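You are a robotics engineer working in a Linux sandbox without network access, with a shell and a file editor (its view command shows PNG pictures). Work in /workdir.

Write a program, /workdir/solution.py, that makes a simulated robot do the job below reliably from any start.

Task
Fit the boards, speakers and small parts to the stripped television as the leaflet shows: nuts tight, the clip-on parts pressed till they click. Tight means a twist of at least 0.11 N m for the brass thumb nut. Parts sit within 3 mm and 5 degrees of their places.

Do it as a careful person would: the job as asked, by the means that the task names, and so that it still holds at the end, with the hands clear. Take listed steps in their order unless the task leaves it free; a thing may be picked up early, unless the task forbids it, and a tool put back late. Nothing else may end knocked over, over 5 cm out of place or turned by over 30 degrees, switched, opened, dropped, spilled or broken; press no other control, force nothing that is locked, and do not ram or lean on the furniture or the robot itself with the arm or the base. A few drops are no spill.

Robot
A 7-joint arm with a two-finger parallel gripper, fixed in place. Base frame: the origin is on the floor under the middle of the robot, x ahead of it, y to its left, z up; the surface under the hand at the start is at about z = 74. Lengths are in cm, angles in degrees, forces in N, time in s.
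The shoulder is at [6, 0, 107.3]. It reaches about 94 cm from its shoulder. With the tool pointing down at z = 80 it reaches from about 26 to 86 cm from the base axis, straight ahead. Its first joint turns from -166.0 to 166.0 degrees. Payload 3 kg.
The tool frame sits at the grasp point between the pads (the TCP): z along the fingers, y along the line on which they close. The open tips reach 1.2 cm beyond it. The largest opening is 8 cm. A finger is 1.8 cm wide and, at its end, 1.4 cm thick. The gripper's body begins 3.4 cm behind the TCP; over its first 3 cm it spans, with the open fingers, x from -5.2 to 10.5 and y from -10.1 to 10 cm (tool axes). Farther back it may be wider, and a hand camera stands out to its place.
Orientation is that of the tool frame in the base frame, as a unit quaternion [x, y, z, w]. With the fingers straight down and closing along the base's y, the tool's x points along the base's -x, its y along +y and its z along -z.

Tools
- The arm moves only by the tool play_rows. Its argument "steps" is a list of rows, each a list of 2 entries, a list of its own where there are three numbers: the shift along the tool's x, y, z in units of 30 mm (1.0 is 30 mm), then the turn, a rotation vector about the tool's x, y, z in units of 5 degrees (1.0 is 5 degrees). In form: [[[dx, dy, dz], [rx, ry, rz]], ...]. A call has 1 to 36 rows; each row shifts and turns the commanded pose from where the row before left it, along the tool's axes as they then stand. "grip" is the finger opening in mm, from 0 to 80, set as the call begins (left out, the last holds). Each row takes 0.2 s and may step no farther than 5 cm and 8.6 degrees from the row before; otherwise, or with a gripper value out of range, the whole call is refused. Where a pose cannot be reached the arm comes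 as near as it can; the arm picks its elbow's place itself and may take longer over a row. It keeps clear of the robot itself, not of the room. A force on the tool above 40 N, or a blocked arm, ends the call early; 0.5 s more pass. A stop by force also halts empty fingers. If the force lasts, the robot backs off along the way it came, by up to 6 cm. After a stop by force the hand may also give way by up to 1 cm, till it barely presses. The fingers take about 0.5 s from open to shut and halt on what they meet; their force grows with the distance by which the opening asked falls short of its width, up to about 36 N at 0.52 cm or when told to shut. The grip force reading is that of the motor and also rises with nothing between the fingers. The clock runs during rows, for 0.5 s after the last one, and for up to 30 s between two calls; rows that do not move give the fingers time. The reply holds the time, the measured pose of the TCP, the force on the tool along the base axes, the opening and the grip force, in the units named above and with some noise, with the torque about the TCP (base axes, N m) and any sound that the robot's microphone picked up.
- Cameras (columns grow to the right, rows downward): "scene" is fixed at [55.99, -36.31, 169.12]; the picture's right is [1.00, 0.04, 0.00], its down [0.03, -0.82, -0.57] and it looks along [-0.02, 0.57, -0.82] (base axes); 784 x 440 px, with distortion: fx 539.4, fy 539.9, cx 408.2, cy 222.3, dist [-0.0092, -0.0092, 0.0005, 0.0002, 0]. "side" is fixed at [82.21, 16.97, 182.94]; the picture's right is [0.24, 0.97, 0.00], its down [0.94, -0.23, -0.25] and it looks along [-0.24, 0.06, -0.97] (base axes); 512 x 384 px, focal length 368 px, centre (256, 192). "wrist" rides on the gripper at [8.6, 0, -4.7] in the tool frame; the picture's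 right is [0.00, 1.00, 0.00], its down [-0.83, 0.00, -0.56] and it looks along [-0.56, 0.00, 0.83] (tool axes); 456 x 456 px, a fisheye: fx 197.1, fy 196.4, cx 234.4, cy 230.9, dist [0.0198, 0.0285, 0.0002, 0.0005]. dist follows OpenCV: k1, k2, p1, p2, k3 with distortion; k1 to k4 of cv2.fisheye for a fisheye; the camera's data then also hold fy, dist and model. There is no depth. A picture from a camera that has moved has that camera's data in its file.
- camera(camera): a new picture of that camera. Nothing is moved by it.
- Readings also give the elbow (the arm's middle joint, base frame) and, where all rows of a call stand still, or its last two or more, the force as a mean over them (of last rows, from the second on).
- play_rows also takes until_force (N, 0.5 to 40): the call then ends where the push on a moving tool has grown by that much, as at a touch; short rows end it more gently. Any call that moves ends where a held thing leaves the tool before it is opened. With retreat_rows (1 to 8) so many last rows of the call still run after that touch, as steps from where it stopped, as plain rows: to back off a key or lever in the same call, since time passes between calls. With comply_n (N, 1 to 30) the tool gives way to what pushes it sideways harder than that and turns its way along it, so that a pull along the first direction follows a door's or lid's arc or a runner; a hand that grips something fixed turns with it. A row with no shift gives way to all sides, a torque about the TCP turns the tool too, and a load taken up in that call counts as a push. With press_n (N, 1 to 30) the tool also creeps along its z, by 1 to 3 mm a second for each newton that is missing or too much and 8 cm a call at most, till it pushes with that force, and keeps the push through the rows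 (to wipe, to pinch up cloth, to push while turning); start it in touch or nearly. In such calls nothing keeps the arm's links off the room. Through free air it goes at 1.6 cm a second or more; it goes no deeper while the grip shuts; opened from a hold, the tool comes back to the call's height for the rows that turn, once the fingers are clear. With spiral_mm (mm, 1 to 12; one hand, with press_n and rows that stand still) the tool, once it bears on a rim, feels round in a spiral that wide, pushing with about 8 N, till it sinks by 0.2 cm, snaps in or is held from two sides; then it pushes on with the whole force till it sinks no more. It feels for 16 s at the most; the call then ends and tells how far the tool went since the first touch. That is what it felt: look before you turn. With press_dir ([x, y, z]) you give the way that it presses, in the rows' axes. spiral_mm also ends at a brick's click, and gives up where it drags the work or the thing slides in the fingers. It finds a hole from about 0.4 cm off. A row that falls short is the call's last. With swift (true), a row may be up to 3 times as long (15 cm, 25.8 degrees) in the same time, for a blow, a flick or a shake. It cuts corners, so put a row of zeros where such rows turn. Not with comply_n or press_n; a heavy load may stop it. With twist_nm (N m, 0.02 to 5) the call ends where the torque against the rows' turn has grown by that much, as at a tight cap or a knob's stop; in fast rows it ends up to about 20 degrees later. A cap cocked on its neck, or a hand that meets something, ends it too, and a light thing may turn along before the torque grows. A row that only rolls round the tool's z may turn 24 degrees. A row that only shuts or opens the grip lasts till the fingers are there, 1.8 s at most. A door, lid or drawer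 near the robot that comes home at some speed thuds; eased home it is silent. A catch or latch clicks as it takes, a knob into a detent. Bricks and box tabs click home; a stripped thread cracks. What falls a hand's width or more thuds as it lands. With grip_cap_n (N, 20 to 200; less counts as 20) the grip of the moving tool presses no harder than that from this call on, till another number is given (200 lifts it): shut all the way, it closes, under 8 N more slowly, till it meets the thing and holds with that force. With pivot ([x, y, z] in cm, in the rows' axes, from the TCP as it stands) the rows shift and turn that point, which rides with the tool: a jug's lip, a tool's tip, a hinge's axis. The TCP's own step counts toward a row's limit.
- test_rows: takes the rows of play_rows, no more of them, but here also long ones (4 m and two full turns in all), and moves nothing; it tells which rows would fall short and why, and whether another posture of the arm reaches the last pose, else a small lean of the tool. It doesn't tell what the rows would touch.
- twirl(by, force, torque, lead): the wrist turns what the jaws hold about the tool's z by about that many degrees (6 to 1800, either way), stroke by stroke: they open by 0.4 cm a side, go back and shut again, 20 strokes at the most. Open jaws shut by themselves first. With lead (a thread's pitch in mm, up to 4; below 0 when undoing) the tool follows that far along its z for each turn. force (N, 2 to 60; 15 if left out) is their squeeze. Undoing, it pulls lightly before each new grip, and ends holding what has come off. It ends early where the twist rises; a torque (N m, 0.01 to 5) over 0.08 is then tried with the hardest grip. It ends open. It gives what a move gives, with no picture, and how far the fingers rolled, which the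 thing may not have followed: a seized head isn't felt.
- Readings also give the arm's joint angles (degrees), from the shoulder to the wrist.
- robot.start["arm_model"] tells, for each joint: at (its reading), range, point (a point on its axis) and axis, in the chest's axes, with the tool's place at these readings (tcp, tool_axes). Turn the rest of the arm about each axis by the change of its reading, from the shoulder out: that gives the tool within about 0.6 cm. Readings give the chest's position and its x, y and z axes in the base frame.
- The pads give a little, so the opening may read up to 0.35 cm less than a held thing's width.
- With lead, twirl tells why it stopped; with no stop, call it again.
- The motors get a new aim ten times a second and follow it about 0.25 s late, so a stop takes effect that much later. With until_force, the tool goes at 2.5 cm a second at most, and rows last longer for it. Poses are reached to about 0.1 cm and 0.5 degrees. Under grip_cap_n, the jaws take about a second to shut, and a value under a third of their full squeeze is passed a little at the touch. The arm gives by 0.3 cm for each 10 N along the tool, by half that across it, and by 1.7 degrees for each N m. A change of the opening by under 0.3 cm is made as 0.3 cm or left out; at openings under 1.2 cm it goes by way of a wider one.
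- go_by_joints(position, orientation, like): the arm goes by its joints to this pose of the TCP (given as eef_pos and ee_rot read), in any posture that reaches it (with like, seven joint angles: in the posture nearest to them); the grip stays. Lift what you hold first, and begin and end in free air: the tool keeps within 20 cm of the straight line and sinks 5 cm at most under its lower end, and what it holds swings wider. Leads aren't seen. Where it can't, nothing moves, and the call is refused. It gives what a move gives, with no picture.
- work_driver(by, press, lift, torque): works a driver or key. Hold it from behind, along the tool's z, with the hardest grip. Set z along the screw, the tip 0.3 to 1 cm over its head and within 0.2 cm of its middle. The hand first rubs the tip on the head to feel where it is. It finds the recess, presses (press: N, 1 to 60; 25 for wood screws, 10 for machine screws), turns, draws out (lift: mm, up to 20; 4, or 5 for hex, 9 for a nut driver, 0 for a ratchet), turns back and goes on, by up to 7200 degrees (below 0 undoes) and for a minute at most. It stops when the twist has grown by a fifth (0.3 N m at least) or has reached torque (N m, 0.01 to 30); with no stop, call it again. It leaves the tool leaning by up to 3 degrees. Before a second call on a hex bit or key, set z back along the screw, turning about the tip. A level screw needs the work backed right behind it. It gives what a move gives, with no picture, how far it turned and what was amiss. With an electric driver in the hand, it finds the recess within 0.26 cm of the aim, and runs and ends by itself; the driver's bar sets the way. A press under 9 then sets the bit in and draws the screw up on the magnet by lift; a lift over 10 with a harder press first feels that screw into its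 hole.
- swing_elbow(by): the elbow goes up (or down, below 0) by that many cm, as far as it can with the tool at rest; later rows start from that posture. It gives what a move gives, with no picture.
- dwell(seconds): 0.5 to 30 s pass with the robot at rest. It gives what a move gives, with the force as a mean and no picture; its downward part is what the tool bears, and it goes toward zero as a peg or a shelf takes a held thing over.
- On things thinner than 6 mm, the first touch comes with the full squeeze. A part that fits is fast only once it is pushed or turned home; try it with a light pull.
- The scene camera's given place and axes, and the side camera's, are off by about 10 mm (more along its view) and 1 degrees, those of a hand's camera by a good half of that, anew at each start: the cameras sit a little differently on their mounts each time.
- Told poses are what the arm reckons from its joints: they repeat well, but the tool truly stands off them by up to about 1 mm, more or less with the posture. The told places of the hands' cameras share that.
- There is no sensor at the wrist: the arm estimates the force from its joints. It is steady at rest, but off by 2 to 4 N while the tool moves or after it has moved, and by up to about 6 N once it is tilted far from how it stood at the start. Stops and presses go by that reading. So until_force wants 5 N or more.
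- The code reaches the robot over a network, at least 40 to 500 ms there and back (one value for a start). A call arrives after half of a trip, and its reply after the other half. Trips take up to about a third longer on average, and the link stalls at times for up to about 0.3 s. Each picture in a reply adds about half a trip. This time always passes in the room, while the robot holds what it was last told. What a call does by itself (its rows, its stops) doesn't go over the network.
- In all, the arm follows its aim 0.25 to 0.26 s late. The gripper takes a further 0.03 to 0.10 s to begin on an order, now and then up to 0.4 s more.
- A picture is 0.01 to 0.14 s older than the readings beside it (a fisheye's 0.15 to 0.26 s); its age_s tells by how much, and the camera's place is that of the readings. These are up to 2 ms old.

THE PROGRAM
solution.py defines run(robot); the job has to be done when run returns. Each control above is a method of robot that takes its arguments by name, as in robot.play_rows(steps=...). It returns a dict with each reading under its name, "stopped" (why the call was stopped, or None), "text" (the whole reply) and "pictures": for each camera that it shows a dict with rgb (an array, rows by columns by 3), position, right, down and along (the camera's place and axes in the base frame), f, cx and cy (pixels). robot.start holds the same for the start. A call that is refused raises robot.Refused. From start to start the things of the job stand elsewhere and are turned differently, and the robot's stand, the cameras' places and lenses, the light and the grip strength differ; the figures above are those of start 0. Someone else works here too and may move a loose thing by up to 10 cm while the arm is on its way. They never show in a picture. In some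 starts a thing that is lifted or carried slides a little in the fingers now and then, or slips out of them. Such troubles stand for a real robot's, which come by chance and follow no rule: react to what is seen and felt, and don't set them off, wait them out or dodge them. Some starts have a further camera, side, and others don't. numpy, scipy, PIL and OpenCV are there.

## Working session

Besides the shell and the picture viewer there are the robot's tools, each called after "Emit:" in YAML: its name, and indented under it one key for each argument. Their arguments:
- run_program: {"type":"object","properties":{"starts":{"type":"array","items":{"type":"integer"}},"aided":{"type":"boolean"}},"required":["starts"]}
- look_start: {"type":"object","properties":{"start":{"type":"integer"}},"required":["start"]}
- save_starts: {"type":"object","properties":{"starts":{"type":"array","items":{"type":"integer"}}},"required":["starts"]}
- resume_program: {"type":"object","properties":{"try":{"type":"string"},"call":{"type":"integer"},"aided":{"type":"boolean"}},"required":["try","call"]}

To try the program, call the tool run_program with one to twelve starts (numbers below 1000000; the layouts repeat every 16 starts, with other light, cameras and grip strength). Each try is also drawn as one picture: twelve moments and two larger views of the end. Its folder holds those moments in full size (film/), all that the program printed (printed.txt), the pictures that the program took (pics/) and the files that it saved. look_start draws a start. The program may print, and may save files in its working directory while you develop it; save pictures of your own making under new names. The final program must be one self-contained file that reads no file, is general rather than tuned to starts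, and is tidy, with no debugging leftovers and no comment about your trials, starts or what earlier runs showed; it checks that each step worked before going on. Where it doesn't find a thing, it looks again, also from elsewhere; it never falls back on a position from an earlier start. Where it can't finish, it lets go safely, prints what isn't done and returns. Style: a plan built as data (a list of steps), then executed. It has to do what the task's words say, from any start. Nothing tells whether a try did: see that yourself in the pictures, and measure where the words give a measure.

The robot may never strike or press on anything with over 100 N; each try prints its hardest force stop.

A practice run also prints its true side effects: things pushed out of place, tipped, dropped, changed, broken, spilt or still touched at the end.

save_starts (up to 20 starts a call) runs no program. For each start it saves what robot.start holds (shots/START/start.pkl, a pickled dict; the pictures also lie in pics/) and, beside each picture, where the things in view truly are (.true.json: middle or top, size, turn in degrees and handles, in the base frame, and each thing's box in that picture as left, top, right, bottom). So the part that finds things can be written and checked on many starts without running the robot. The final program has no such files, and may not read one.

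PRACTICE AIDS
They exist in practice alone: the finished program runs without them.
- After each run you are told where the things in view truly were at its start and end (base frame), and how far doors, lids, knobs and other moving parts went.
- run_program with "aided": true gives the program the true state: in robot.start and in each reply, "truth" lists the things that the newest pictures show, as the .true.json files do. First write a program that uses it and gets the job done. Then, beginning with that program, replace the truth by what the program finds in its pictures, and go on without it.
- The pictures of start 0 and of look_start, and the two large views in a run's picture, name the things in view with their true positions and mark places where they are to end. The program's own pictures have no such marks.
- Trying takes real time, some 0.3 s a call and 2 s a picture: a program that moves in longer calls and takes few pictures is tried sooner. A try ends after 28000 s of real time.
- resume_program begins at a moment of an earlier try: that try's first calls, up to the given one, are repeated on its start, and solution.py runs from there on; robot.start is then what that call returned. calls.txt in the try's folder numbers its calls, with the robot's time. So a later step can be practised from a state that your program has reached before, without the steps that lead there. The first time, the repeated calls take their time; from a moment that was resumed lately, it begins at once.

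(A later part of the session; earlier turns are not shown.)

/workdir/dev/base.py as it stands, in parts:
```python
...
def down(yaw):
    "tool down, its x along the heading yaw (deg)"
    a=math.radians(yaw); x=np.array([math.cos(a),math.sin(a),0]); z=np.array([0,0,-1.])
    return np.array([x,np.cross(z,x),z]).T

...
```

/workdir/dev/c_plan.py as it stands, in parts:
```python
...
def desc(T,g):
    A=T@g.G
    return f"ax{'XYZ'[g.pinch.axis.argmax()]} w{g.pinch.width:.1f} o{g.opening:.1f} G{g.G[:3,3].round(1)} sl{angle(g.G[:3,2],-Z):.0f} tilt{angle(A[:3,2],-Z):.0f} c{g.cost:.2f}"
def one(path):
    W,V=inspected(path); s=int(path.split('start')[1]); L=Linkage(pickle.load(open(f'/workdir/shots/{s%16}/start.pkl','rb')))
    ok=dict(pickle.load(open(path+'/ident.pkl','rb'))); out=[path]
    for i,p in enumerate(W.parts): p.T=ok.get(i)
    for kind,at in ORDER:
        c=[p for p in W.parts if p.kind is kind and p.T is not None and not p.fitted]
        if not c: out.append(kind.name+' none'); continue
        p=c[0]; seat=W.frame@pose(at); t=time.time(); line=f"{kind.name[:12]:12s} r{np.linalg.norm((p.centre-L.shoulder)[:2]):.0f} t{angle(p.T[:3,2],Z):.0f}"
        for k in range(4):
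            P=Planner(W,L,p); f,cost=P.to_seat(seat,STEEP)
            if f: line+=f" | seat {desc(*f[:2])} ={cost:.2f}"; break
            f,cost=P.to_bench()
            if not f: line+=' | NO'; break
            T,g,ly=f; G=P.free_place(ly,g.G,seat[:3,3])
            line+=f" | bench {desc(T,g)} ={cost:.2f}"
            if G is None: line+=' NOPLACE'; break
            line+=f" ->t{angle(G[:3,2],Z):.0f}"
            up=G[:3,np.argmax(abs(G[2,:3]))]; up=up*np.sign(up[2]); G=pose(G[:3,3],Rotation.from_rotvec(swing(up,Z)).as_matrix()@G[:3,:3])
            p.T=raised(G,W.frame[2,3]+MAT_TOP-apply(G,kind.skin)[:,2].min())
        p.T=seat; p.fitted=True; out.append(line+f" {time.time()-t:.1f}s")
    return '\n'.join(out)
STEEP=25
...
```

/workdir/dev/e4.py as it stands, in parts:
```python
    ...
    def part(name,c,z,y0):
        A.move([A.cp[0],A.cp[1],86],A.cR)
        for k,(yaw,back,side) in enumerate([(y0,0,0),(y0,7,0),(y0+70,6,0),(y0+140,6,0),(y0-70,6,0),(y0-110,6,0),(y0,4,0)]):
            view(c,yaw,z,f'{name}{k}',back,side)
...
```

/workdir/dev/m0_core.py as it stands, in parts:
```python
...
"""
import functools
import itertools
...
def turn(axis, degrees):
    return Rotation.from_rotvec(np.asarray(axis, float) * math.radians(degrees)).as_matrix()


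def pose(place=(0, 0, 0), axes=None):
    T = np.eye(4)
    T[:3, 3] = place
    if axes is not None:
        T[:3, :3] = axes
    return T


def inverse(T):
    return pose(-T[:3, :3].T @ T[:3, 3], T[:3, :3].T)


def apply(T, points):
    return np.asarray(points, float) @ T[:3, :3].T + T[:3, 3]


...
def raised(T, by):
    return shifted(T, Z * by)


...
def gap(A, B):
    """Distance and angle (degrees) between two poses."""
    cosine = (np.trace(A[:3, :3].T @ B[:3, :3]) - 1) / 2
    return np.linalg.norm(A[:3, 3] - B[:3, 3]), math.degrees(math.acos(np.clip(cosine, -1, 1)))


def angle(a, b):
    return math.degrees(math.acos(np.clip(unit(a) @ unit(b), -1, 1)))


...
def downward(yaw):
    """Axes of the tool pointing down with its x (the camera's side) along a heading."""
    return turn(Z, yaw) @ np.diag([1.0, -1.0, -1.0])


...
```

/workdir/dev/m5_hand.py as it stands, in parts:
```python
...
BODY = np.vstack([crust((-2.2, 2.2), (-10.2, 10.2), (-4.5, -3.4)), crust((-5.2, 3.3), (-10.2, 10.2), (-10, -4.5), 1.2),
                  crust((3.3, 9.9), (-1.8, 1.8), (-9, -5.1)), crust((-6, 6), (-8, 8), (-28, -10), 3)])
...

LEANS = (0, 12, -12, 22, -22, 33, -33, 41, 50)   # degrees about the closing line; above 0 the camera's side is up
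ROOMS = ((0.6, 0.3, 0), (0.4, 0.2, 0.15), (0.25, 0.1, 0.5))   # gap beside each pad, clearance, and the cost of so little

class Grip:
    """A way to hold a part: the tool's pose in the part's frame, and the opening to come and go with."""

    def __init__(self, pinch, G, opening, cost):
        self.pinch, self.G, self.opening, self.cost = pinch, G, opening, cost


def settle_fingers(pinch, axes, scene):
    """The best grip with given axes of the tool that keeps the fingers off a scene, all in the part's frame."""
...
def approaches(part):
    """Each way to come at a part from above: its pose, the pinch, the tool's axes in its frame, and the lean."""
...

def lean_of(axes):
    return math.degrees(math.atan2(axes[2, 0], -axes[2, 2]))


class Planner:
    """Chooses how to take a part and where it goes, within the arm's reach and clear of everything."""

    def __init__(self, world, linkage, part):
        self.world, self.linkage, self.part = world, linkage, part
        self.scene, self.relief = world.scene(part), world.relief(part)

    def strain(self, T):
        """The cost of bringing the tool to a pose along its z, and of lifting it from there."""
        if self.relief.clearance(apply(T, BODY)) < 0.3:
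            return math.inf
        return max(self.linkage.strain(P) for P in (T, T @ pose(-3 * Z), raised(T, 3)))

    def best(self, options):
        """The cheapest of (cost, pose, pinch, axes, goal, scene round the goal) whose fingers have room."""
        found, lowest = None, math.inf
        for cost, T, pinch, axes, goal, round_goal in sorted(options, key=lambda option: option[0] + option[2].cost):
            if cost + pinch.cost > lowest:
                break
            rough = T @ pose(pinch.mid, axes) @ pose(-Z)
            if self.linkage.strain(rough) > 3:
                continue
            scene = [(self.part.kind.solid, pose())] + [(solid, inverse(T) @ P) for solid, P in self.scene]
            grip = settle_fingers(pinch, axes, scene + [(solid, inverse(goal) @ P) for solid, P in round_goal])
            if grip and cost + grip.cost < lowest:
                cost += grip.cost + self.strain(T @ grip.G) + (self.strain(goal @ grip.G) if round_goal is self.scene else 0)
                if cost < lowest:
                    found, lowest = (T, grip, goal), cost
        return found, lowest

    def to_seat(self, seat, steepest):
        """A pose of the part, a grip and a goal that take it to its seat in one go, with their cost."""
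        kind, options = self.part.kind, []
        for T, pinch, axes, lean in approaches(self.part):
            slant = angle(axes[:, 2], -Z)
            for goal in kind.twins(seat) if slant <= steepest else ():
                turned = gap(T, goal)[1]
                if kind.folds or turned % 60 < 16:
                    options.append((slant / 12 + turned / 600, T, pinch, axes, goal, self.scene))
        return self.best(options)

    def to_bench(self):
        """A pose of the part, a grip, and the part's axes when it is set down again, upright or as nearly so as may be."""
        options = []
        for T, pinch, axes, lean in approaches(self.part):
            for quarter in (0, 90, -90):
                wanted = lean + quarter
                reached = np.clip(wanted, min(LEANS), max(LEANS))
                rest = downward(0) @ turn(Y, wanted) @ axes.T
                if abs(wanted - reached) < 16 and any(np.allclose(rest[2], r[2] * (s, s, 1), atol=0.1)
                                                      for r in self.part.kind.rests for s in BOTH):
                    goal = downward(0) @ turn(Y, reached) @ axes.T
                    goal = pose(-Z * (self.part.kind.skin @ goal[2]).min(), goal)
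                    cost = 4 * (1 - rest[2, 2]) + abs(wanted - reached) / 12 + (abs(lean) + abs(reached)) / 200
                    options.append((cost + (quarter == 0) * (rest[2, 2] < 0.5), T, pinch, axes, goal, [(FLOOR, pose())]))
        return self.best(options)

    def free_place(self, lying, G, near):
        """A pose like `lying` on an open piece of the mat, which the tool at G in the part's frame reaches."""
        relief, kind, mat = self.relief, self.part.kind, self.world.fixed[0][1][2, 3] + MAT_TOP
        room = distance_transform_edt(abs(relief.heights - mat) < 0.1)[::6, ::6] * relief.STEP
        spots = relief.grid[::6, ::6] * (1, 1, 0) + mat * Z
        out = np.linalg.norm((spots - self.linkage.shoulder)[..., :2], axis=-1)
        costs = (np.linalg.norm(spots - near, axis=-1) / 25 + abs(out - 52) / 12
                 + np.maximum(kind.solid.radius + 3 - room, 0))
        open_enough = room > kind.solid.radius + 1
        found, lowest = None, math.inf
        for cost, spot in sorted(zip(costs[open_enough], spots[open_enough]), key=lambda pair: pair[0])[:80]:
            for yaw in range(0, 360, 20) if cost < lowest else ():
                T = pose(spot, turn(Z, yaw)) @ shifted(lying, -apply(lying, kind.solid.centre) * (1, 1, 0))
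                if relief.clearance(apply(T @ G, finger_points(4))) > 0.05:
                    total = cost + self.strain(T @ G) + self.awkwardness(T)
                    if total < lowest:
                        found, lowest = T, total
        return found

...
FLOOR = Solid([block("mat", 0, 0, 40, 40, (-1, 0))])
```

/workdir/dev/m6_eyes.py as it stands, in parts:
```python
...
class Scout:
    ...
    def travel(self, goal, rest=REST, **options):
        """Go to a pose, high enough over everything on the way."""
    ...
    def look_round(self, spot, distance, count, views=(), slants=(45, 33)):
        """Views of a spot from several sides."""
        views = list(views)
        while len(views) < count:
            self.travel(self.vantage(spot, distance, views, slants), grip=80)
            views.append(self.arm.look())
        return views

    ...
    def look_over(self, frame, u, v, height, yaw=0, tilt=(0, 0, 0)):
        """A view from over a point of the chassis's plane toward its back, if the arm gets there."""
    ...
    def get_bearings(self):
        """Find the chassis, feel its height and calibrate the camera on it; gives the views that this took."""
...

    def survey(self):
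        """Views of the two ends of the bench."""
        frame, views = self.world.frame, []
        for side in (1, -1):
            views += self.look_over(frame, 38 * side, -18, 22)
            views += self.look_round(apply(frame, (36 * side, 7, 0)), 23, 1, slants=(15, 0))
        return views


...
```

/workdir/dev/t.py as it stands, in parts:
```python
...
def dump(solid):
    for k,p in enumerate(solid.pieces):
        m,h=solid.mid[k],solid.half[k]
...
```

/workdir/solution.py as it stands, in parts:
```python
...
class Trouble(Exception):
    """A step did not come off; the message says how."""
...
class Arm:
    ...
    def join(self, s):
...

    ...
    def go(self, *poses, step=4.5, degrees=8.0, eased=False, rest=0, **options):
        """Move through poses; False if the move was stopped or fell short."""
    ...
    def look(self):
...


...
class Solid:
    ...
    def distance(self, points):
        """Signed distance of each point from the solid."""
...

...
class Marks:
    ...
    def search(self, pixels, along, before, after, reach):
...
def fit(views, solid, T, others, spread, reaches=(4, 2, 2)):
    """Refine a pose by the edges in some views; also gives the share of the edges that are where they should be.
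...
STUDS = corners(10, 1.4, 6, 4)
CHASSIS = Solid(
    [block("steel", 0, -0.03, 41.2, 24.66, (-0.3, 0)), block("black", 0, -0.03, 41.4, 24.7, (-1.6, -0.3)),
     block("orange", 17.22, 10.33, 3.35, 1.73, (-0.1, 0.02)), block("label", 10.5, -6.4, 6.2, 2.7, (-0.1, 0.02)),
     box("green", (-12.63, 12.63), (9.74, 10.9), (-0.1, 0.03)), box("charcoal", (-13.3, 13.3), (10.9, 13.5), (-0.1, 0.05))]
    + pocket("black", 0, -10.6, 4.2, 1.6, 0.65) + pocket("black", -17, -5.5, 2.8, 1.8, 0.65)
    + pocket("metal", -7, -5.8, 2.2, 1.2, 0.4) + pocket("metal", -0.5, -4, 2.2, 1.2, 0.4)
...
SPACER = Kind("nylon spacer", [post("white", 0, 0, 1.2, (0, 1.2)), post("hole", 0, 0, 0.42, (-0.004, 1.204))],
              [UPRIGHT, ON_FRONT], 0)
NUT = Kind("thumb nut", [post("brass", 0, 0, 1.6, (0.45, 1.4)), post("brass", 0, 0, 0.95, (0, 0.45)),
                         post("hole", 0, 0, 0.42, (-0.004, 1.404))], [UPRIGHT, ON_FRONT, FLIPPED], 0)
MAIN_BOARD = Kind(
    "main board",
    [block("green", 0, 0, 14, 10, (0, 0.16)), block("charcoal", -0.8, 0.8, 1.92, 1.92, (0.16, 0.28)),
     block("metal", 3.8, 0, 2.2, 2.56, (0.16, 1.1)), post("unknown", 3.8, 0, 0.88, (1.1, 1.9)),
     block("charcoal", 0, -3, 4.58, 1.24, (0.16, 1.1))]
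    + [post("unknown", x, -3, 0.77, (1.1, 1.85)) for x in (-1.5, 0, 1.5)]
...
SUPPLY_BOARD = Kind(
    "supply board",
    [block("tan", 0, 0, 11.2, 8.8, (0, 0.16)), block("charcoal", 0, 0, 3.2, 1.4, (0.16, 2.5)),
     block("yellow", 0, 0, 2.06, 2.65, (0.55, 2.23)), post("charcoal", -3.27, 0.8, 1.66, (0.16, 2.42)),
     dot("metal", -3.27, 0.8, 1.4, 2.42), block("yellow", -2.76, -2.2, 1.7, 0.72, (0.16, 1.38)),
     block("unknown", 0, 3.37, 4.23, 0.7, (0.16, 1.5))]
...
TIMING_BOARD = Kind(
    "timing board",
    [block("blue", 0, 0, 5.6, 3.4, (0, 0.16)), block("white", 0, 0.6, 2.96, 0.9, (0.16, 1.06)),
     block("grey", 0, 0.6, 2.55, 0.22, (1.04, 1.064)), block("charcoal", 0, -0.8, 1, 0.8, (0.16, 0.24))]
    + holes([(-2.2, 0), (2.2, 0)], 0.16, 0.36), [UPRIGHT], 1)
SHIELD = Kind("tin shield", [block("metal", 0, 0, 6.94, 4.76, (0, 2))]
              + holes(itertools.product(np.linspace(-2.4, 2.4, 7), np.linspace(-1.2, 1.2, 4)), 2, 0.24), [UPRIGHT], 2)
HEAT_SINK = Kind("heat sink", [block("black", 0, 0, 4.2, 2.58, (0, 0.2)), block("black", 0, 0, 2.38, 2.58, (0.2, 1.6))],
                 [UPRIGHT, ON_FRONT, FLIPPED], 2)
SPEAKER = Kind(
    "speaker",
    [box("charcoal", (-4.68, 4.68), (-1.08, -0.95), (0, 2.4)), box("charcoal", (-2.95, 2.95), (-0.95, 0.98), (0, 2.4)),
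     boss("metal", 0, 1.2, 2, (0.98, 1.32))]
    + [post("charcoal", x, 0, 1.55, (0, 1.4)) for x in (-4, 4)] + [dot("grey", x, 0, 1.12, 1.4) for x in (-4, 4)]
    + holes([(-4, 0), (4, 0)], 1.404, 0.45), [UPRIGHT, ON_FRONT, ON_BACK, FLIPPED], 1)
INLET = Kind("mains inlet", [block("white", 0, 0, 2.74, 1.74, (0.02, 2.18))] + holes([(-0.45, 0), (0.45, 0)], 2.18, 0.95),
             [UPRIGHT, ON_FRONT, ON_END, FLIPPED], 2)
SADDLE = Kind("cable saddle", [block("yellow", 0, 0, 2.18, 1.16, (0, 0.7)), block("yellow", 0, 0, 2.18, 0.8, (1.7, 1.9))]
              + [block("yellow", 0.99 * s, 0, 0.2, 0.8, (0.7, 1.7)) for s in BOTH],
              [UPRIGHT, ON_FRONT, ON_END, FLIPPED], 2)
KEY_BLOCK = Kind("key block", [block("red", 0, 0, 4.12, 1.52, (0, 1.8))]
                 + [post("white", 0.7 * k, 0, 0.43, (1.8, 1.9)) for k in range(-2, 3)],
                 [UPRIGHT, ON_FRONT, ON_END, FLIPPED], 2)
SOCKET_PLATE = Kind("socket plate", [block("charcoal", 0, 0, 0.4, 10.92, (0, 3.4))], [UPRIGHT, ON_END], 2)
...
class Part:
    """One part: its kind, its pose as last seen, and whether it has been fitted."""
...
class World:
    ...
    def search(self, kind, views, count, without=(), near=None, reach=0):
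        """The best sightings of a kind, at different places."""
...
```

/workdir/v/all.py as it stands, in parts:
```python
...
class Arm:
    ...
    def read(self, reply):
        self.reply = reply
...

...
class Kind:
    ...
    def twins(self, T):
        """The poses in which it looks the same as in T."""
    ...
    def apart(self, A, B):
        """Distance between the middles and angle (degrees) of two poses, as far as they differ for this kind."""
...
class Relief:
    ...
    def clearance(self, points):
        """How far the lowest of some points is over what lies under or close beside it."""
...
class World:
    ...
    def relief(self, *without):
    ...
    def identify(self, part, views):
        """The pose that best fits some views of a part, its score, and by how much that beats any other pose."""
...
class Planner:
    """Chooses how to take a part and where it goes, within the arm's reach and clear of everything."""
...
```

```bash
cd /workdir; python - <<'EOF'
import re
p='dev/m5_hand.py'; s=open(p).read()
a=s.index('def lean_of'); b=s.index('    def free_place')
s=s[:a]+'''class Planner:
    """Chooses how to take a part and where it goes, within the arm's reach and clear of everything."""

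    def __init__(self, world, linkage, part):
        self.world, self.linkage, self.part = world, linkage, part
        self.scene, self.relief = world.scene(part), world.relief(part)
        self.known = {}

    def strain(self, T):
        """The cost of bringing the tool to a pose along its z, and of lifting it from there."""
        if self.relief.clearance(apply(T, BODY)) < 0.3:
            return math.inf
        return max(self.linkage.strain(P) for P in (T, T @ pose(-3 * Z), raised(T, 3)))

    def rough_strain(self, T):
        key = T.round(2).tobytes()
        if key not in self.known:
            self.known[key] = self.linkage.strain(T @ pose(-Z))
        return self.known[key]

    def best(self, options, round_goal, strain_at_goal):
        """The cheapest of some (cost, pose of the part, pinch, axes of the tool, goal) whose fingers have room."""
        found, lowest = None, math.inf
        bounds = [cost + pinch.cost + self.rough_strain(T @ pose(pinch.mid, axes))
                  + (self.rough_strain(goal @ pose(pinch.mid, axes)) if round_goal is self.scene else 0)
                  for cost, T, pinch, axes, goal in options]
        for k in np.argsort(bounds)[:150]:
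            if bounds[k] + 0.15 >= lowest:
                break
            cost, T, pinch, axes, goal = options[k]
            scene = [(solid, inverse(T) @ P) for solid, P in self.scene + [(self.part.kind.solid, T)]]
            grip = settle_fingers(pinch, axes, scene + [(solid, inverse(goal) @ P) for solid, P in round_goal])
            if grip and cost + grip.cost < lowest:
                cost += grip.cost + self.strain(T @ grip.G) + strain_at_goal(goal @ grip.G)
                if cost < lowest:
                    found, lowest = Way(T, grip, goal, cost), cost
        return found

    def to_seat(self, seat, steepest):
        """The way that takes the part to its seat in one go, with the tool no more aslant there than `steepest`."""
        kind, options = self.part.kind, []
        goals = kind.twins(seat)[::1 if kind.folds else 3]
        for T, pinch, axes, _ in approaches(self.part):
            slant = angle(axes[:, 2], -Z)
            if slant <= steepest:
                options += [(slant / 12 + gap(T, goal)[1] / 600, T, pinch, axes, goal) for goal in goals]
        return self.best(options, self.scene, self.strain)

    def to_bench(self, near):
        """The way that sets the part down on an open piece of the mat, as much more upright as one go can make it."""
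        kind, options = self.part.kind, []
        for (T, pinch, axes, lean), quarter in itertools.product(approaches(self.part), (0, 90, -90)):
            rest = downward(0) @ turn(Y, lean + quarter) @ axes.T
            if any(np.allclose(abs(rest[2]), abs(r[2]), atol=0.1) for r in kind.rests):
                for reached in LEANS if quarter else [lean]:
                    short = abs(lean + quarter - reached)
                    if short < 25:
                        goal = downward(0) @ turn(Y, reached) @ axes.T
                        in_vain = quarter != 0 and rest[2, 2] < T[2, 2] + 0.4
                        cost = 4 * (1 - rest[2, 2]) + 2 * in_vain + short / 25 + (abs(lean) + abs(reached)) / 200
                        options.append((cost, T, pinch, axes, pose(-Z * (kind.skin @ goal[2]).min(), goal)))
        way = self.best(options, [(FLOOR, pose())], lambda T: 0 if apply(T, BODY)[:, 2].min() > 0.5 else math.inf)
        goal = way and self.free_place(way.goal, way.grip.G, near)
        return None if goal is None else way._replace(goal=goal)

'''+s[b:]
s=s.replace('''class Grip:
    """A way to hold a part: the tool's pose in the part's frame, and the opening to come and go with."""

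    def __init__(self, pinch, G, opening, cost):
        self.pinch, self.G, self.opening, self.cost = pinch, G, opening, cost
''','''Grip = collections.namedtuple("Grip", "pinch G opening cost")   # G: the tool's pose in the part's frame
Way = collections.namedtuple("Way", "start grip goal cost")     # the part's pose before and after
''').replace("LEANS = (0, 12, -12, 22, -22, 33, -33, 41, 50)","LEANS = (0, 12, -12, 22, -22, -28, 33, -33, 41, 46, 50)")
open(p,'w').write(s)
p='dev/m0_core.py'; s=open(p).read(); s=s.replace('import functools','import collections\nimport functools'); open(p,'w').write(s)
p='dev/c_plan.py'; s=open(p).read()
s=s.replace('''f,cost=P.to_seat(seat,STEEP)
            if f: line+=f" | seat {desc(*f[:2])} ={cost:.2f}"; break
            f,cost=P.to_bench()
            if not f: line+=' | NO'; break
            T,g,ly=f; G=P.free_place(ly,g.G,seat[:3,3])''','''f=P.to_seat(seat,STEEP)
            if f: line+=f" | seat {desc(*f[:2])} ={f.cost:.2f}"; break
            f=P.to_bench(seat[:3,3])
            if not f: line+=' | NO'; break
            T,g,G,cost=f''').replace('''p.T=seat; p.fitted=True; out.append(line+f" {time.time()-t:.1f}s")''','''p.T=seat; p.fitted=True
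        if k or not f or f.cost>1 or time.time()-t>3: out.append(line+f" {time.time()-t:.1f}s")''')
open(p,'w').write(s)
EOF
export OMP_NUM_THREADS=1 OPENBLAS_NUM_THREADS=1; time python dev/c_plan.py 2 10 7 13 20 24
```

```text
runs/013_start10
thumb nut    r34 t0 | seat axY w1.6 o2.8 G[-0.1  0.   1.9] sl0 tilt0 c0.11 =1.00 0.3s
thumb nut none
heat sink    r42 t21 | seat axX w2.4 o3.6 G[0.  0.3 2.2] sl12 tilt25 c0.17 =2.27 0.1s
mains inlet  r56 t90 | bench axX w2.8 o4.0 G[0.  0.9 1.4] sl68 tilt22 c0.01 =2.43 ->t18 | seat axY w1.7 o2.9 G[-0.1  0.   2.1] sl0 tilt0 c-0.11 =0.02 0.2s
cable saddle r57 t91 | bench axX w2.2 o3.0 G[ 0.  -1.2  1.6] sl57 tilt34 c0.89 =1.62 ->t7 | seat axX w2.2 o3.4 G[0.  0.  1.8] sl0 tilt0 c0.09 =0.18 0.5s
cable saddle none
runs/013_start13
main board   r82 t8 | seat axY w1.3 o2.1 G[-0.3 -3.   1.7] sl12 tilt10 c0.24 =2.29 0.1s
thumb nut    r43 t92 | bench axY w1.6 o2.4 G[1.  0.  1.6] sl40 tilt52 c0.43 =1.13 ->t7 | seat axY w1.6 o2.8 G[-0.   0.   1.6] sl0 tilt0 c-0.04 =-0.04 0.4s
socket plate none
mains inlet  r56 t91 | bench axX w2.8 o3.6 G[ 0.  -0.9  2. ] sl44 tilt47 c0.19 =1.03 ->t11 | seat axY w1.7 o2.9 G[0.1 0.  2.1] sl0 tilt0 c-0.11 =-0.10 0.4s
cable saddle r75 t91 | NO 1.2s
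cable saddle r48 t90 | bench axX w2.2 o3.4 G[0.  0.8 1. ] sl90 tilt0 c-0.04 =3.97 ->t90 | bench axX w2.2 o3.0 G[ 0.  -1.1  1.3] sl68 tilt22 c0.51 =1.60 ->t18 | seat axX w2.2 o3.0 G[0.  0.2 1.8] sl0 tilt0 c0.27 =0.36 0.9s
runs/013_start2
nylon spacer r40 t1 | seat axY w1.2 o2.0 G[-0.   0.   2.1] sl0 tilt1 c1.20 =1.27 2.8s
main board   r81 t8 | seat axY w1.3 o2.5 G[ 0.4 -3.   1.8] sl12 tilt15 c0.22 =1.51 0.1s
mains inlet  r63 t91 | bench axX w2.8 o4.0 G[ 0.  -1.1  1.6] sl68 tilt23 c0.04 =1.88 ->t18 | seat axY w1.7 o2.9 G[0.1 0.  2.1] sl0 tilt0 c-0.11 =0.00 0.5s
speaker      r49 t90 | bench axX w6.0 o6.5 G[ 0.  -0.3  3.1] sl57 tilt33 c1.99 =3.60 ->t7 | seat axY w2.6 o3.8 G[-0.   0.1  1.6] sl0 tilt0 c-0.10 =-0.01 0.3s
cable saddle r63 t90 | bench axX w2.2 o3.0 G[0.  1.1 1.3] sl68 tilt22 c0.49 =1.57 ->t18 | seat axX w2.2 o3.4 G[ 0.  -0.   1.8] sl0 tilt0 c0.09 =0.15 0.5s
cable saddle r66 t91 | bench axX w2.2 o3.4 G[0.  0.6 1.7] sl57 tilt34 c0.15 =0.84 ->t7 | seat axX w2.2 o3.0 G[ 0.  -0.2  1.8] sl0 tilt0 c0.27 =0.36 0.3s
runs/013_start20
nylon spacer r46 t90 | bench axY w1.2 o1.7 G[1.4 0.  1. ] sl49 tilt41 c1.75 =2.93 ->t21 | seat axY w1.2 o2.4 G[0.4 0.  1.4] sl0 tilt0 c0.03 =0.03 0.8s
nylon spacer r44 t91 | bench axY w1.2 o1.7 G[1.1 0.  1.1] sl57 tilt34 c0.82 =2.11 ->t24 | seat axY w1.2 o2.4 G[-0.   0.   1.4] sl0 tilt0 c-0.03 =-0.03 0.8s
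main board   r87 t9 | NO 0.1s
thumb nut    r46 t90 | NO 0.2s
mains inlet  r71 t90 | bench axX w2.8 o4.0 G[0.  0.8 1.4] sl68 tilt22 c0.01 =1.09 ->t18 | seat axY w1.7 o2.9 G[0.1 0.  2.1] sl0 tilt0 c-0.11 =0.04 0.3s
supply board r82 t0 | seat axY w2.7 o3.2 G[-0.2  0.   2.4] sl12 tilt12 c0.42 =1.61 0.1s
speaker      r50 t29 | seat axY w2.6 o3.8 G[-0.1  0.1  2.7] sl12 tilt31 c0.46 =3.19 0.1s
cable saddle r66 t91 | bench axX w2.2 o3.0 G[ 0.  -1.1  1.4] sl68 tilt23 c0.42 =2.60 ->t18 | seat axX w2.2 o3.4 G[ 0.  -0.   1.8] sl0 tilt0 c0.09 =0.18 0.3s
cable saddle r58 t90 | bench axX w2.2 o3.0 G[0.  1.1 1.3] sl57 tilt33 c0.67 =1.96 ->t24 | seat axX w2.2 o3.0 G[0.  0.2 1.8] sl0 tilt0 c0.27 =0.35 0.5s
runs/013_start24
nylon spacer r32 t88 | NO 0.7s
nylon spacer r33 t1 | seat axY w1.2 o2.4 G[-0.4  0.   1.7] sl12 tilt12 c0.17 =1.30 0.3s
nylon spacer r33 t2 | seat axY w1.2 o2.4 G[-0.5  0.   1.5] sl0 tilt2 c0.10 =1.51 3.1s
thumb nut    r29 t91 | bench axY w1.6 o2.1 G[1.1 0.  0.3] sl112 tilt21 c1.13 =12.96 ->t158 | bench axY w1.6 o2.8 G[ 0.  0. -0.] sl180 tilt0 c-0.03 =7.97 ->t180 | bench axY w1.6 o2.8 G[ 0.  0. -0.] sl180 tilt0 c-0.03 =7.97 ->t180 | bench axY w1.6 o2.8 G[ 0.  0. -0.] sl180 tilt0 c-0.03 =7.97 ->t180 1.8s
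thumb nut    r29 t178 | bench axY w1.6 o2.4 G[ 0.3  0.  -0.3] sl158 tilt23 c0.42 =8.70 ->t180 | bench axY w1.6 o2.8 G[ 0.  0. -0.] sl180 tilt0 c-0.03 =7.97 ->t180 | bench axY w1.6 o2.8 G[ 0.  0. -0.] sl180 tilt0 c-0.03 =7.97 ->t180 | bench axY w1.6 o2.8 G[ 0.  0. -0.] sl180 tilt0 c-0.03 =7.97 ->t180 2.7s
heat sink none
mains inlet  r55 t91 | bench axX w2.8 o3.6 G[0.  1.4 1.1] sl68 tilt23 c0.38 =2.04 ->t18 | seat axY w1.7 o2.9 G[-0.1  0.   2.1] sl0 tilt0 c-0.11 =-0.03 0.5s
speaker      r50 t90 | bench axX w6.0 o6.5 G[ 0.  -0.3  3.2] sl40 tilt50 c2.03 =2.72 ->t7 | seat axY w2.6 o3.8 G[-0.   0.1  1.6] sl0 tilt0 c-0.10 =0.12 0.4s
cable saddle r69 t99 | bench axX w2.2 o3.0 G[ 0.  -1.2  1.2] sl68 tilt31 c0.85 =2.15 ->t18 | seat axX w2.2 o3.4 G[ 0.  -0.   1.8] sl0 tilt0 c0.09 =0.25 0.5s
cable saddle r38 t101 | bench axZ w1.9 o2.7 G[-0.6  1.2  1. ] sl90 tilt18 c1.07 =5.52 ->t90 | bench axZ w1.9 o3.1 G[0.  0.8 1. ] sl90 tilt0 c0.06 =4.06 ->t90 | bench axZ w1.9 o3.1 G[-0.  -0.8  1. ] sl90 tilt0 c0.06 =4.06 ->t90 | bench axZ w1.9 o3.1 G[0.  0.8 1. ] sl90 tilt0 c0.06 =4.06 ->t90 2.2s
runs/013_start7
nylon spacer r33 t88 | bench axY w1.2 o2.0 G[1.2 0.  1.1] sl49 tilt43 c0.93 =2.11 ->t21 | seat axY w1.2 o2.4 G[-0.   0.   1.4] sl0 tilt0 c-0.03 =-0.03 0.5s
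nylon spacer none
mains inlet  r72 t90 | bench axZ w2.2 o3.4 G[-0.2 -0.5  1.1] sl90 tilt0 c0.12 =4.12 ->t90 | bench axX w2.8 o4.0 G[0.  1.  1.7] sl57 tilt33 c0.03 =1.32 ->t24 | seat axY w1.7 o2.9 G[-0.1  0.   2.1] sl0 tilt0 c-0.11 =-0.10 0.8s
cable saddle r53 t91 | bench axX w2.2 o3.0 G[0.  1.1 1.7] sl40 tilt51 c1.05 =1.75 ->t7 | seat axX w2.2 o3.4 G[ 0.  -0.   1.8] sl0 tilt0 c0.09 =0.15 0.6s
cable saddle r64 t99 | bench axX w2.2 o3.4 G[0.  1.1 0.9] sl90 tilt9 c0.16 =4.25 ->t90 | bench axX w2.2 o3.4 G[0.  0.8 0.9] sl90 tilt0 c-0.04 =3.96 ->t90 | bench axX w2.2 o3.0 G[ 0.  -1.1  1.3] sl68 tilt22 c0.51 =1.67 ->t18 | seat axX w2.2 o3.0 G[0.  0.2 1.8] sl0 tilt0 c0.27 =0.35 1.4s
real	0m32.785s
user	0m49.193s
sys	0m0.917s
```

```bash
cd /workdir; cat > dev/m7_find.py <<'EOF'
# ---------------------------------------------------------------- keeping track of the parts

class Finder(Scout):
    """Knows where the loose parts lie, and looks for them again when they are not there."""

    def __init__(self, robot):
        super().__init__(robot)
        self.views = []   # the latest close views

    def take_stock(self, kinds, views):
        """Enter a part for each of a list of kinds, where the views suggest that it lies."""
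        world = self.world
        for kind in sorted(dict.fromkeys(kinds), key=lambda kind: -kind.solid.radius):
            count = kinds.count(kind)
            seen = [s.T for s in world.search(kind, views, count + 6) if self.within_reach(s.centre)]
            world.parts += [Part(kind, T) for T in (seen + [None] * count)[:count]]

    def within_reach(self, spot):
        return np.linalg.norm((spot - self.arm.shoulder)[:2]) < 95

    def look_at(self, part, count=3, views=()):
        return self.look_round(part.centre, 9.5 + 1.1 * part.kind.solid.radius, count, views)

    def inspect(self, part):
        """Look closely where a part is thought to be; whether it is there. Its pose is then exact."""
        self.views = []
        for count in (3, 4, 5):
            self.views = self.look_at(part, count, self.views)
            best, score, margin = self.world.identify(part, self.views)
            log("identify", part.kind.name, f"{score:.2f}/{best.share:.2f}/{margin:.2f}", err(part.kind, best.T))  #dev
            if score < 0.35 or best.share < 0.15:
                return False
            part.T = best.T
            if margin > 0.05 and score > 0.45 and best.share > 0.22:
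                break
        return score > 0.45 and best.share > 0.22

    def leads(self, part):
        """Poses at which a part may be, from ever wider searches."""
        world, kind = self.world, part.kind
        if part.T is not None:
            last = part.centre
            yield part.T
            wider = self.views + self.look_round(last, 22, 2, slants=(33, 15))
            yield from [s.T for s in world.search(kind, wider, 6, [part], last, 14) if s.share > 0.1][:2]
        views = self.survey(whole=True)
        yield from [s.T for s in world.search(kind, views, 10, [part]) if self.within_reach(s.centre)][:4]

    def locate(self, part):
        """Find a part and its exact pose."""
        for T in self.leads(part):
            part.T = T
            if self.inspect(part):
                return self.refine_neighbours(part)
        part.T = None
        raise Trouble(f"the {part.kind.name} is nowhere to be found")

    def refine_neighbours(self, part):
        """Use the close views of a part for the poses of the loose parts round it."""
        for other in self.world.parts:
            if other is not part and other.T is not None and not other.fitted:
                if other.kind.solid.distance(apply(inverse(other.T), [part.centre]))[0] < part.kind.solid.radius + 4.5:
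                    best, score, _ = self.world.identify(other, self.views)
                    if score > 0.45 and best.share > 0.15:
                        other.T = best.T
EOF
cat > dev/m8_fit.py <<'EOF'
# ---------------------------------------------------------------- taking and fitting parts

STANDOFF = 3   # from here the hand comes at a part along its fingers
TOUCH = 6      # the least force that tells of a touch


class Fitter(Finder):
    """Takes parts, turns them upright where need be, and fits them."""

    def pick(self, part, way):
        """Take a part with the grip of a way; False if it was not as expected, with the hand empty and clear."""
        arm, world, solid, grip = self.arm, self.world, part.kind.solid, way.grip
        self.travel(way.start @ grip.G @ pose(-STANDOFF * Z), grip=10 * grip.opening)
        seen = fit([arm.look()], solid, way.start, world.scene(part), np.array([0.05, 0.05, 0.03, 0.3, 0.3, 1]),
                   about=pose(part.centre))
        log("pick", desc(way), f"share {seen.share:.2f} moved", (apply(seen.T, solid.centre) - part.centre).round(2))  #dev
        if seen.share < 0.15:
            return False
        goal, back = seen.T @ grip.G, arm.aim.copy()
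        arm.go(goal @ pose((0.5 - STANDOFF) * Z), rest=1)
        if not arm.go(goal, step=0.3, until_force=TOUCH + 1):
            log("blocked", gap(arm.tool, goal)[0], arm.force)  #dev
            arm.go(back)
            return False
        arm.go(rest=5, grip=0)
        log("shut", arm.opening, "for", round(grip.pinch.width, 2), arm.force, arm.reply["finger_force"])  #dev
        if not -0.45 < arm.opening - grip.pinch.width < 0.15:
            arm.go(rest=4, grip=10 * grip.opening)
            arm.go(back)
            return False
        self.held, self.in_hand = part, inverse(grip.G)
        if not arm.go(raised(arm.aim, 2.5), step=0.7):
            raise Trouble(f"the {part.kind.name} did not come up")
        return True

    def hover(self, goal):
        """Bring the held part over its goal and look; gives the tool's pose for the goal, and the free way down."""
        arm, world, part = self.arm, self.world, self.held
        lift = 1.3 - min(world.relief(part).clearance(apply(goal, part.kind.skin)), 0)
        self.travel(raised(goal, lift) @ inverse(self.in_hand))
        view = arm.look()
        scene = world.scene(part)
        held = fit([view], part.kind.solid, arm.tool @ self.in_hand, scene, np.array([0.04, 0.03, 0.06, 0.5, 2, 0.5]),
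                   about=arm.tool)
        others = [thing for thing in scene if thing[0] is not CHASSIS] + [(part.kind.solid, held.T)]
        frame = fit([view], CHASSIS, world.frame, others, np.array([0.06, 0.06, 0.04, 0.05, 0.05, 0.1]), about=arm.tool)
        D = inverse(arm.tool) @ held.T @ inverse(self.in_hand)  #dev
        log("hover", f"held {held.share:.2f}", six(D), f"tv {frame.share:.2f}", (apply(frame.T @ inverse(world.frame), goal[:3, 3]) - goal[:3, 3]).round(2), err(part.kind, held.T))  #dev
        self.in_hand = inverse(arm.tool) @ held.T
        return frame.T @ inverse(world.frame) @ goal @ inverse(self.in_hand), lift - 1.3

    def let_go(self, grip):
        """Open the fingers and draw them back."""
        arm, part = self.arm, self.held
        part.T, self.held = arm.tool @ self.in_hand, None
        arm.go(rest=4, grip=10 * grip.opening)
        arm.aim = arm.tool.copy()
        arm.go(arm.aim @ pose(-STANDOFF * Z), step=0.8)

    def set_down(self, way):
        """Put the held part down on the mat."""
        arm, part = self.arm, self.held
        goal = way.goal @ inverse(self.in_hand)
        self.travel(raised(goal, 1.3), rest=2)
        arm.go(raised(goal, -0.5), step=0.15, until_force=TOUCH)
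        log("set down", round(arm.tool[2, 3] - goal[2, 3], 2), arm.force)  #dev
        self.let_go(way.grip)

    def seat(self, step, way):
        """Put the held part in its place and make it fast."""
        arm = self.arm
        goal, rise = self.hover(way.goal)
        arm.go(raised(goal, rise + 0.5), rest=1)
        arm.go(raised(goal, -0.3), step=0.12, until_force=TOUCH)
        log("down", (arm.tool[:3, 3] - goal[:3, 3]).round(2), said(arm))  #dev
        if step.kind is NUT:
            for _ in range(3):
                arm.read(arm.robot.twirl(by=1800, lead=0.7, torque=0.16))
                log("twirl", (arm.tool[:3, 3] - goal[:3, 3]).round(2), arm.reply["text"])  #dev
                if arm.reply["stopped"]:
                    break
        else:
            for force in step.forces:
                spiral = dict(spiral_mm=3) if arm.tool[2, 3] - goal[2, 3] > 0.25 else {}
                arm.go(rest=10, press_n=force, press_dir=(-arm.tool[2, :3]).tolist(), **spiral)
                log("press", force, spiral, (arm.tool[:3, 3] - goal[:3, 3]).round(2), said(arm))  #dev
        self.let_go(way.grip)

    def check(self, part, seat):
        views = self.look_round(apply(seat, part.kind.solid.centre), 9.5 + 1.1 * part.kind.solid.radius, 2)
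        seen = fit(views, part.kind.solid, part.T, self.world.scene(part), np.array([0.2] * 3 + [4] * 3))
        log("check", f"{seen.share:.2f}", (inverse(self.world.frame)[:3, :3] @ (seen.T[:3, 3] - seat[:3, 3])).round(2), np.round(part.kind.apart(seen.T, seat), 2), err(part.kind, seen.T))  #dev
        part.T, part.fitted = seen.T, True

    def carry_out(self, step):
        world, seat = self.world, self.world.frame @ pose(step.place)
        loose = [p for p in world.parts if p.kind is step.kind and not p.fitted]
        part = min(loose, key=lambda p: math.inf if p.T is None else angle(p.T[:3, 2], Z) + np.linalg.norm(p.centre - seat[:3, 3]) / 10)
        for _ in range(6):
            self.locate(part)
            planner = Planner(world, self.arm.linkage, part)
            direct = planner.to_seat(seat, 25)
            way = direct or planner.to_bench(seat[:3, 3])
            if way is None:
                raise Trouble(f"there is no way to take the {part.kind.name}")
            if self.pick(part, way):
                if direct:
                    self.seat(step, way)
                    return self.check(part, seat)
                self.set_down(way)
        raise Trouble(f"the {part.kind.name} could not be fitted")


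# ---------------------------------------------------------------- the plan

Step = collections.namedtuple("Step", "kind place forces")
PLAN = (
    [Step(SPACER, (x, y, 0), ()) for x, y in STUDS]
    + [Step(MAIN_BOARD, (10, 1.4, 1.2), (8,))]
    + [Step(NUT, (x, y, 1.36), ()) for x, y in STUDS]
    + [Step(SOCKET_PLATE, (18.6, 1.4, 0), (10, 20, 30)), Step(HEAT_SINK, (9.2, 2.2, 1.47), (10, 20, 30)),
       Step(INLET, (-17, -5.5, 0), (10, 20, 30)), Step(SUPPLY_BOARD, (-12.8, 2.2, 0.92), (10, 20, 30)),
       Step(TIMING_BOARD, (-2, 5.2, 0.4), (10, 20, 30)), Step(SHIELD, (-2, 5.2, 0), (10, 20, 30)),
       Step(SPEAKER, (-12, -10.4, 0), (10, 20, 30)), Step(SPEAKER, (12, -10.4, 0), (10, 20, 30)),
       Step(SADDLE, (-7, -5.8, 0), (10, 20, 30)), Step(SADDLE, (-0.5, -4, 0), (10, 20, 30)),
       Step(KEY_BLOCK, (0, -10.6, 0), (10, 20, 30))])
EOF
python - <<'EOF'
p='/workdir/dev/m6_eyes.py'; s=open(p).read()
s=s.replace('''    def survey(self):
        """Views of the two ends of the bench."""
        frame, views = self.world.frame, []
''','''    def survey(self, whole=False):
        """Views of the two ends of the bench, or of all of it."""
        frame, views = self.world.frame, []
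        for u in (-19, 0, 19) if whole else ():
            views += self.look_over(frame, u, -18, 22)
''')
open(p,'w').write(s)
EOF
cat > dev/x_rec.py <<'EOF'
import pickle, time, traceback, re
np.set_printoptions(precision=2,suppress=True,linewidth=200)
REC=None
class Recorder:
    "development only: keeps picture data and truth"
    def __init__(s,robot):
        global REC; REC=s
        s.r=robot; s.start=robot.start; s.Refused=robot.Refused; s.pics=[]; s.truth=[]; s.tag=''; s.last=robot.start; s.times={}; s.n=0; s.t0=time.time(); s.states=[]; s.S=None; s.replies=[]
    def __getattr__(s,name):
        f=getattr(s.r,name)
        def call(**kw):
            t=time.time(); s.n+=1; d=f(**kw); a=s.times.setdefault(name,[0,0]); a[0]+=1; a[1]+=time.time()-t
            if isinstance(d,str): return d
            if 'eef_pos' in d: s.last=d; s.replies.append((s.n,name,{k:v for k,v in kw.items() if k!='steps'},len(kw.get('steps',())),d['text']))
            if name=='camera':
                p={k:v for k,v in d['pictures'][kw['camera']].items() if k!='rgb'}; s.truth=d.get('truth') or []; S=s.S
                st=S and S.world and dict(parts=[(q.kind.name,q.T,q.fitted) for q in S.world.parts],held=S.held and S.world.parts.index(S.held),in_hand=S.in_hand)
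                s.pics.append(dict(n=s.n,tag=s.tag,pic=p,pos=s.last['eef_pos'],rot=s.last['ee_rot'],w=s.last['gripper_width'],t=s.last['t'],truth=d.get('truth'),state=st))
            return d
        return call
    def save(s):
        S=s.S; W=S.world
        pickle.dump(dict(pics=s.pics,replies=s.replies,TV=W.frame,mount=S.arm.mount,leaf=W.fixed[2][1],parts=[(q.kind.name,q.T,q.fitted) for q in W.parts]),open('log.pkl','wb'))
def log(*a):
    with open('dev.txt','a') as f: print(f"{REC.n:4d} {REC.last['t']:5.0f}",*a,file=f)
def six(D): return np.r_[D[:3,3].round(2),Rotation.from_matrix(D[:3,:3]).as_rotvec(degrees=True).round(1)]
def said(arm):
    r=arm.reply; std={'stopped','text','t','eef_pos','ee_rot','contact_force','moment','gripper_width','finger_force','joint angles','elbow','chest position','chest axes','pictures','truth'}
    return f"F{arm.force.round(0)} w{arm.opening} {r['stopped'] or ''} {({k:v for k,v in r.items() if k not in std} or '')}"
def desc(way):
    g=way.grip; A=way.start@g.G
    return f"ax{'XYZ'[g.pinch.axis.argmax()]} o{g.opening:.1f} G{g.G[:3,3].round(1)} sl{angle(g.G[:3,2],-Z):.0f} tilt{angle(A[:3,2],-Z):.0f} c{way.cost:.2f}"
def err(kind,T):
    c=apply(T,kind.solid.centre); key={'thumb nut':'nut','cable saddle':'saddle','key block':'key','socket plate':'plate'}.get(kind.name,kind.name)
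    tr=[t for t in REC.truth if key in t['name']]
    if not tr: return f"t{angle(T[:3,2],Z):.0f}"
    t=min(tr,key=lambda t:np.linalg.norm(c-t['centre'])); return f"t{angle(T[:3,2],Z):.0f}/{t['tilt']} e{(c-t['centre']).round(1)}"
EOF
cat > dev/e10.py <<'EOF'
def run(robot):
    R=Recorder(robot); S=R.S=Fitter(R)
    V=S.get_bearings()+S.survey(); S.take_stock([s.kind for s in PLAN],V)
    for i,step in enumerate(PLAN):
        R.tag=i; log('==',i,step.kind.name,round(time.time()-R.t0))
        try: S.carry_out(step)
        except Exception as e:
            log('FAIL',repr(e) if isinstance(e,Trouble) else traceback.format_exc())
            if S.held: S.held=None; S.arm.go(rest=3,grip=80)
            S.arm.go(raised(S.arm.aim,5))
        R.save()
    S.look_over(S.world.frame,0,-12,22); R.save(); print(R.times,round(time.time()-R.t0))
EOF
cat > dev/build.py <<'EOF'
"build.py [extra dev files...]: modules + extras -> solution.py"
import sys,glob
files=sorted(glob.glob('/workdir/dev/m[0-9]*_*.py')); dev=len(sys.argv)>1
if dev: files+=['/workdir/dev/x_rec.py']+['/workdir/dev/'+a for a in sys.argv[1:]]
src='\n'.join(open(f).read().strip('\n')+'\n\n' for f in files).rstrip('\n')+'\n'
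if not dev: src=''.join(l for l in src.splitlines(True) if not l.rstrip().endswith('#dev'))
compile(src,'solution.py','exec'); open('/workdir/solution.py','w').write(src); print(len(src.splitlines()),'lines')
EOF
python dev/build.py e10.py; python -m pyflakes solution.py 2>&1 | head
```

```text
1630 lines
python3.13: No module named pyflakes
```

Emit:
run_program:
  starts: [1,3,5]
  aided: true

```text
start 1: the program ran to its end; ended at 1900 s after 600 calls; force stops 1, the hardest at 40 N; side effects: none; picture: runs/014_start1/film.png
truly, at the start (base frame, cm): nylon spacer middle [38.1, 18.3, 74.6], turned -81.0 degrees; nylon spacer middle [45.6, 21.6, 75.4], turned 172.0 degrees; nylon spacer middle [38.9, -10.2, 74.6], turned -150.0 degrees; nylon spacer middle [44.6, -7.9, 75.4], turned 156.0 degrees; green main board middle [72.2, -33.4, 76.5], turned -169.0 degrees; blue timing board middle [57.2, 43.0, 76.3], turned -90.0 degrees; brass thumb nut middle [38.9, 10.5, 74.7], turned -133.0 degrees; brass thumb nut middle [41.3, 2.9, 75.5], turned 47.0 degrees; brass thumb nut middle [37.9, -15.6, 74.7], turned -22.0 degrees; brass thumb nut middle [42.7, -13.2, 75.5], turned 84.0 degrees; black heat sink middle [56.0, -31.8, 75.6], turned 79.0 degrees; brown supply board middle [67.1, 42.7, 76.8], turned -172.0 degrees; tin shield middle [65.2, 29.3, 75.8], turned 157.0 degrees; small speaker middle [53.0, 33.5, 76.0], turned -94.0 degrees; small speaker middle [39.0, -31.9, 75.9], turned -113.0 degrees; white mains inlet middle [46.8, 32.2, 75.7], turned 151.0 degrees
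truly, at the end (base frame, cm): nylon spacer middle [57.4, -1.0, 77.0], turned -82.0 degrees; green main board middle [61.4, -6.9, 78.6], turned -90.0 degrees; blue timing board middle [65.3, 5.1, 77.3], turned -90.0 degrees; brass thumb nut middle [57.4, -0.9, 78.4], turned -162.0 degrees; brass thumb nut middle [57.4, -12.9, 78.4], turned 20.0 degrees; brass thumb nut middle [65.4, -12.9, 78.4], turned -52.0 degrees; brass thumb nut middle [65.4, -0.9, 78.4], turned -88.0 degrees; black heat sink middle [62.2, -6.1, 78.7], turned 90.0 degrees; brown supply board middle [62.2, 15.9, 78.7], turned -90.0 degrees; tin shield middle [65.2, 5.1, 77.4], turned 90.0 degrees; small speaker middle [49.7, 15.1, 77.6], turned -90.0 degrees; small speaker middle [49.7, -8.9, 77.6], turned -91.0 degrees; white mains inlet middle [54.5, 20.1, 77.5], turned 90.0 degrees; red key block middle [49.4, 3.1, 77.4], turned -90.0 degrees; yellow cable saddle middle [56.0, 3.5, 77.5], turned -90.0 degrees; yellow cable saddle middle [54.2, 10.1, 77.5], turned -92.0 degrees
{'camera': [177, 195.94651246070862], 'play_rows': [411, 1374.5725111961365], 'twirl': [11, 1136.2216966152191], 'swing_elbow': [1, 0.9270322322845459]} 2822

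start 3: the program ran to its end; ended at 1780 s after 596 calls; force stops 0; side effects: none; picture: runs/014_start3/film.png
truly, at the start (base frame, cm): nylon spacer middle [38.1, 31.3, 75.4], turned -107.0 degrees; nylon spacer middle [38.5, 22.6, 74.6], turned 29.0 degrees; nylon spacer middle [34.9, 34.6, 75.4], turned 76.0 degrees; nylon spacer middle [29.9, 32.2, 74.6], turned -143.0 degrees; green main board middle [87.8, 17.6, 76.4], turned 161.0 degrees; blue timing board middle [20.6, 67.3, 76.3], turned -45.0 degrees; brass thumb nut middle [24.9, 42.1, 75.5], turned -151.0 degrees; brass thumb nut middle [41.2, 19.4, 74.7], turned -126.0 degrees; brass thumb nut middle [46.1, 19.0, 75.5], turned -27.0 degrees; brass thumb nut middle [53.8, 16.3, 75.5], turned 0.0 degrees; black heat sink middle [57.0, 8.1, 75.6], turned -122.0 degrees; brown supply board middle [37.2, 68.7, 76.8], turned -62.0 degrees; tin shield middle [28.6, 60.5, 75.8], turned -81.0 degrees; small speaker middle [22.0, 55.2, 76.0], turned -45.0 degrees; small speaker middle [65.4, 12.4, 76.0], turned -45.0 degrees; white mains inlet middle [16.0, 61.4, 75.7], turned -45.0 degrees
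truly, at the end (base frame, cm): nylon spacer middle [47.5, 33.8, 77.0], turned 91.0 degrees; green main board middle [55.6, 31.2, 78.6], turned -54.0 degrees; blue timing board middle [53.9, 46.4, 77.4], turned -43.0 degrees; brass thumb nut middle [49.0, 36.5, 77.1], turned 40.0 degrees; brass thumb nut middle [55.3, 38.4, 78.4], turned -163.0 degrees; brass thumb nut middle [62.2, 28.6, 78.5], turned 45.0 degrees; brass thumb nut middle [57.5, 25.2, 79.0], turned -157.0 degrees; black heat sink middle [59.5, 36.7, 77.2], turned -54.0 degrees; brown supply board middle [43.9, 51.8, 78.7], turned -40.0 degrees; tin shield middle [53.8, 46.3, 77.8], turned -46.0 degrees; small speaker middle [21.9, 55.2, 76.0], turned -45.0 degrees; small speaker middle [51.2, 24.7, 77.6], turned -50.0 degrees; white mains inlet middle [35.8, 48.6, 78.3], turned 134.0 degrees; red key block middle [43.8, 33.5, 77.3], turned -45.0 degrees; yellow cable saddle middle [41.9, 42.0, 77.3], turned 135.0 degrees; yellow cable saddle middle [47.8, 38.5, 77.3], turned -43.0 degrees
{'camera': [179, 184.02350759506226], 'play_rows': [408, 2027.4986174106598], 'swing_elbow': [1, 2.076139450073242], 'twirl': [8, 821.8246216773987]} 3161

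start 5: the program ran to its end; ended at 1528 s after 535 calls; force stops 2, the hardest at 40 N; side effects: none; picture: runs/014_start5/film.png
truly, at the start (base frame, cm): nylon spacer middle [26.9, 35.0, 74.6], turned -123.0 degrees; nylon spacer middle [23.2, 37.2, 74.6], turned 134.0 degrees; nylon spacer middle [40.0, 23.9, 75.4], turned -113.0 degrees; nylon spacer middle [25.7, 43.3, 75.4], turned 75.0 degrees; green main board middle [85.6, 14.1, 76.4], turned -67.0 degrees; blue timing board middle [20.6, 67.3, 76.3], turned -45.0 degrees; brass thumb nut middle [39.2, 30.2, 75.5], turned -177.0 degrees; brass thumb nut middle [31.7, 30.2, 74.7], turned -112.0 degrees; brass thumb nut middle [52.0, 14.4, 75.5], turned -2.0 degrees; brass thumb nut middle [36.7, 27.5, 75.5], turned -159.0 degrees; black heat sink middle [69.4, 22.8, 75.6], turned 50.0 degrees; brown supply board middle [27.2, 77.5, 76.4], turned -3.0 degrees; tin shield middle [32.7, 62.3, 75.8], turned -170.0 degrees; small speaker middle [22.0, 55.2, 76.0], turned -45.0 degrees; small speaker middle [60.5, 4.3, 76.0], turned -120.0 degrees; white mains inlet middle [19.2, 63.3, 75.7], turned 133.0 degrees
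truly, at the end (base frame, cm): nylon spacer middle [57.7, 35.7, 77.0], turned -61.0 degrees; green main board middle [67.1, 36.0, 78.6], turned -36.0 degrees; blue timing board middle [20.6, 67.3, 76.3], turned -45.0 degrees; brass thumb nut middle [55.5, 37.6, 77.1], turned -12.0 degrees; brass thumb nut middle [62.0, 30.4, 77.1], turned -67.0 degrees; brass thumb nut middle [69.5, 36.3, 78.5], turned -61.0 degrees; brass thumb nut middle [64.5, 42.8, 78.8], turned -95.0 degrees; black heat sink middle [72.1, 21.7, 75.6], turned 54.0 degrees; brown supply board middle [27.2, 77.5, 76.4], turned -3.0 degrees; tin shield middle [53.8, 45.6, 77.7], turned 143.0 degrees; small speaker middle [29.5, 53.4, 76.0], turned -42.0 degrees; small speaker middle [60.7, 4.2, 76.0], turned -120.0 degrees; white mains inlet middle [35.4, 49.6, 75.9], turned 135.0 degrees; red key block middle [43.7, 33.7, 75.7], turned 138.0 degrees; yellow cable saddle middle [42.1, 41.9, 77.3], turned -45.0 degrees; yellow cable saddle middle [77.4, 29.6, 75.3], turned 147.0 degrees
{'camera': [166, 191.57957553863525], 'play_rows': [363, 1301.3412075042725], 'twirl': [5, 605.2534730434418], 'swing_elbow': [1, 0.9226593971252441]} 2218
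```

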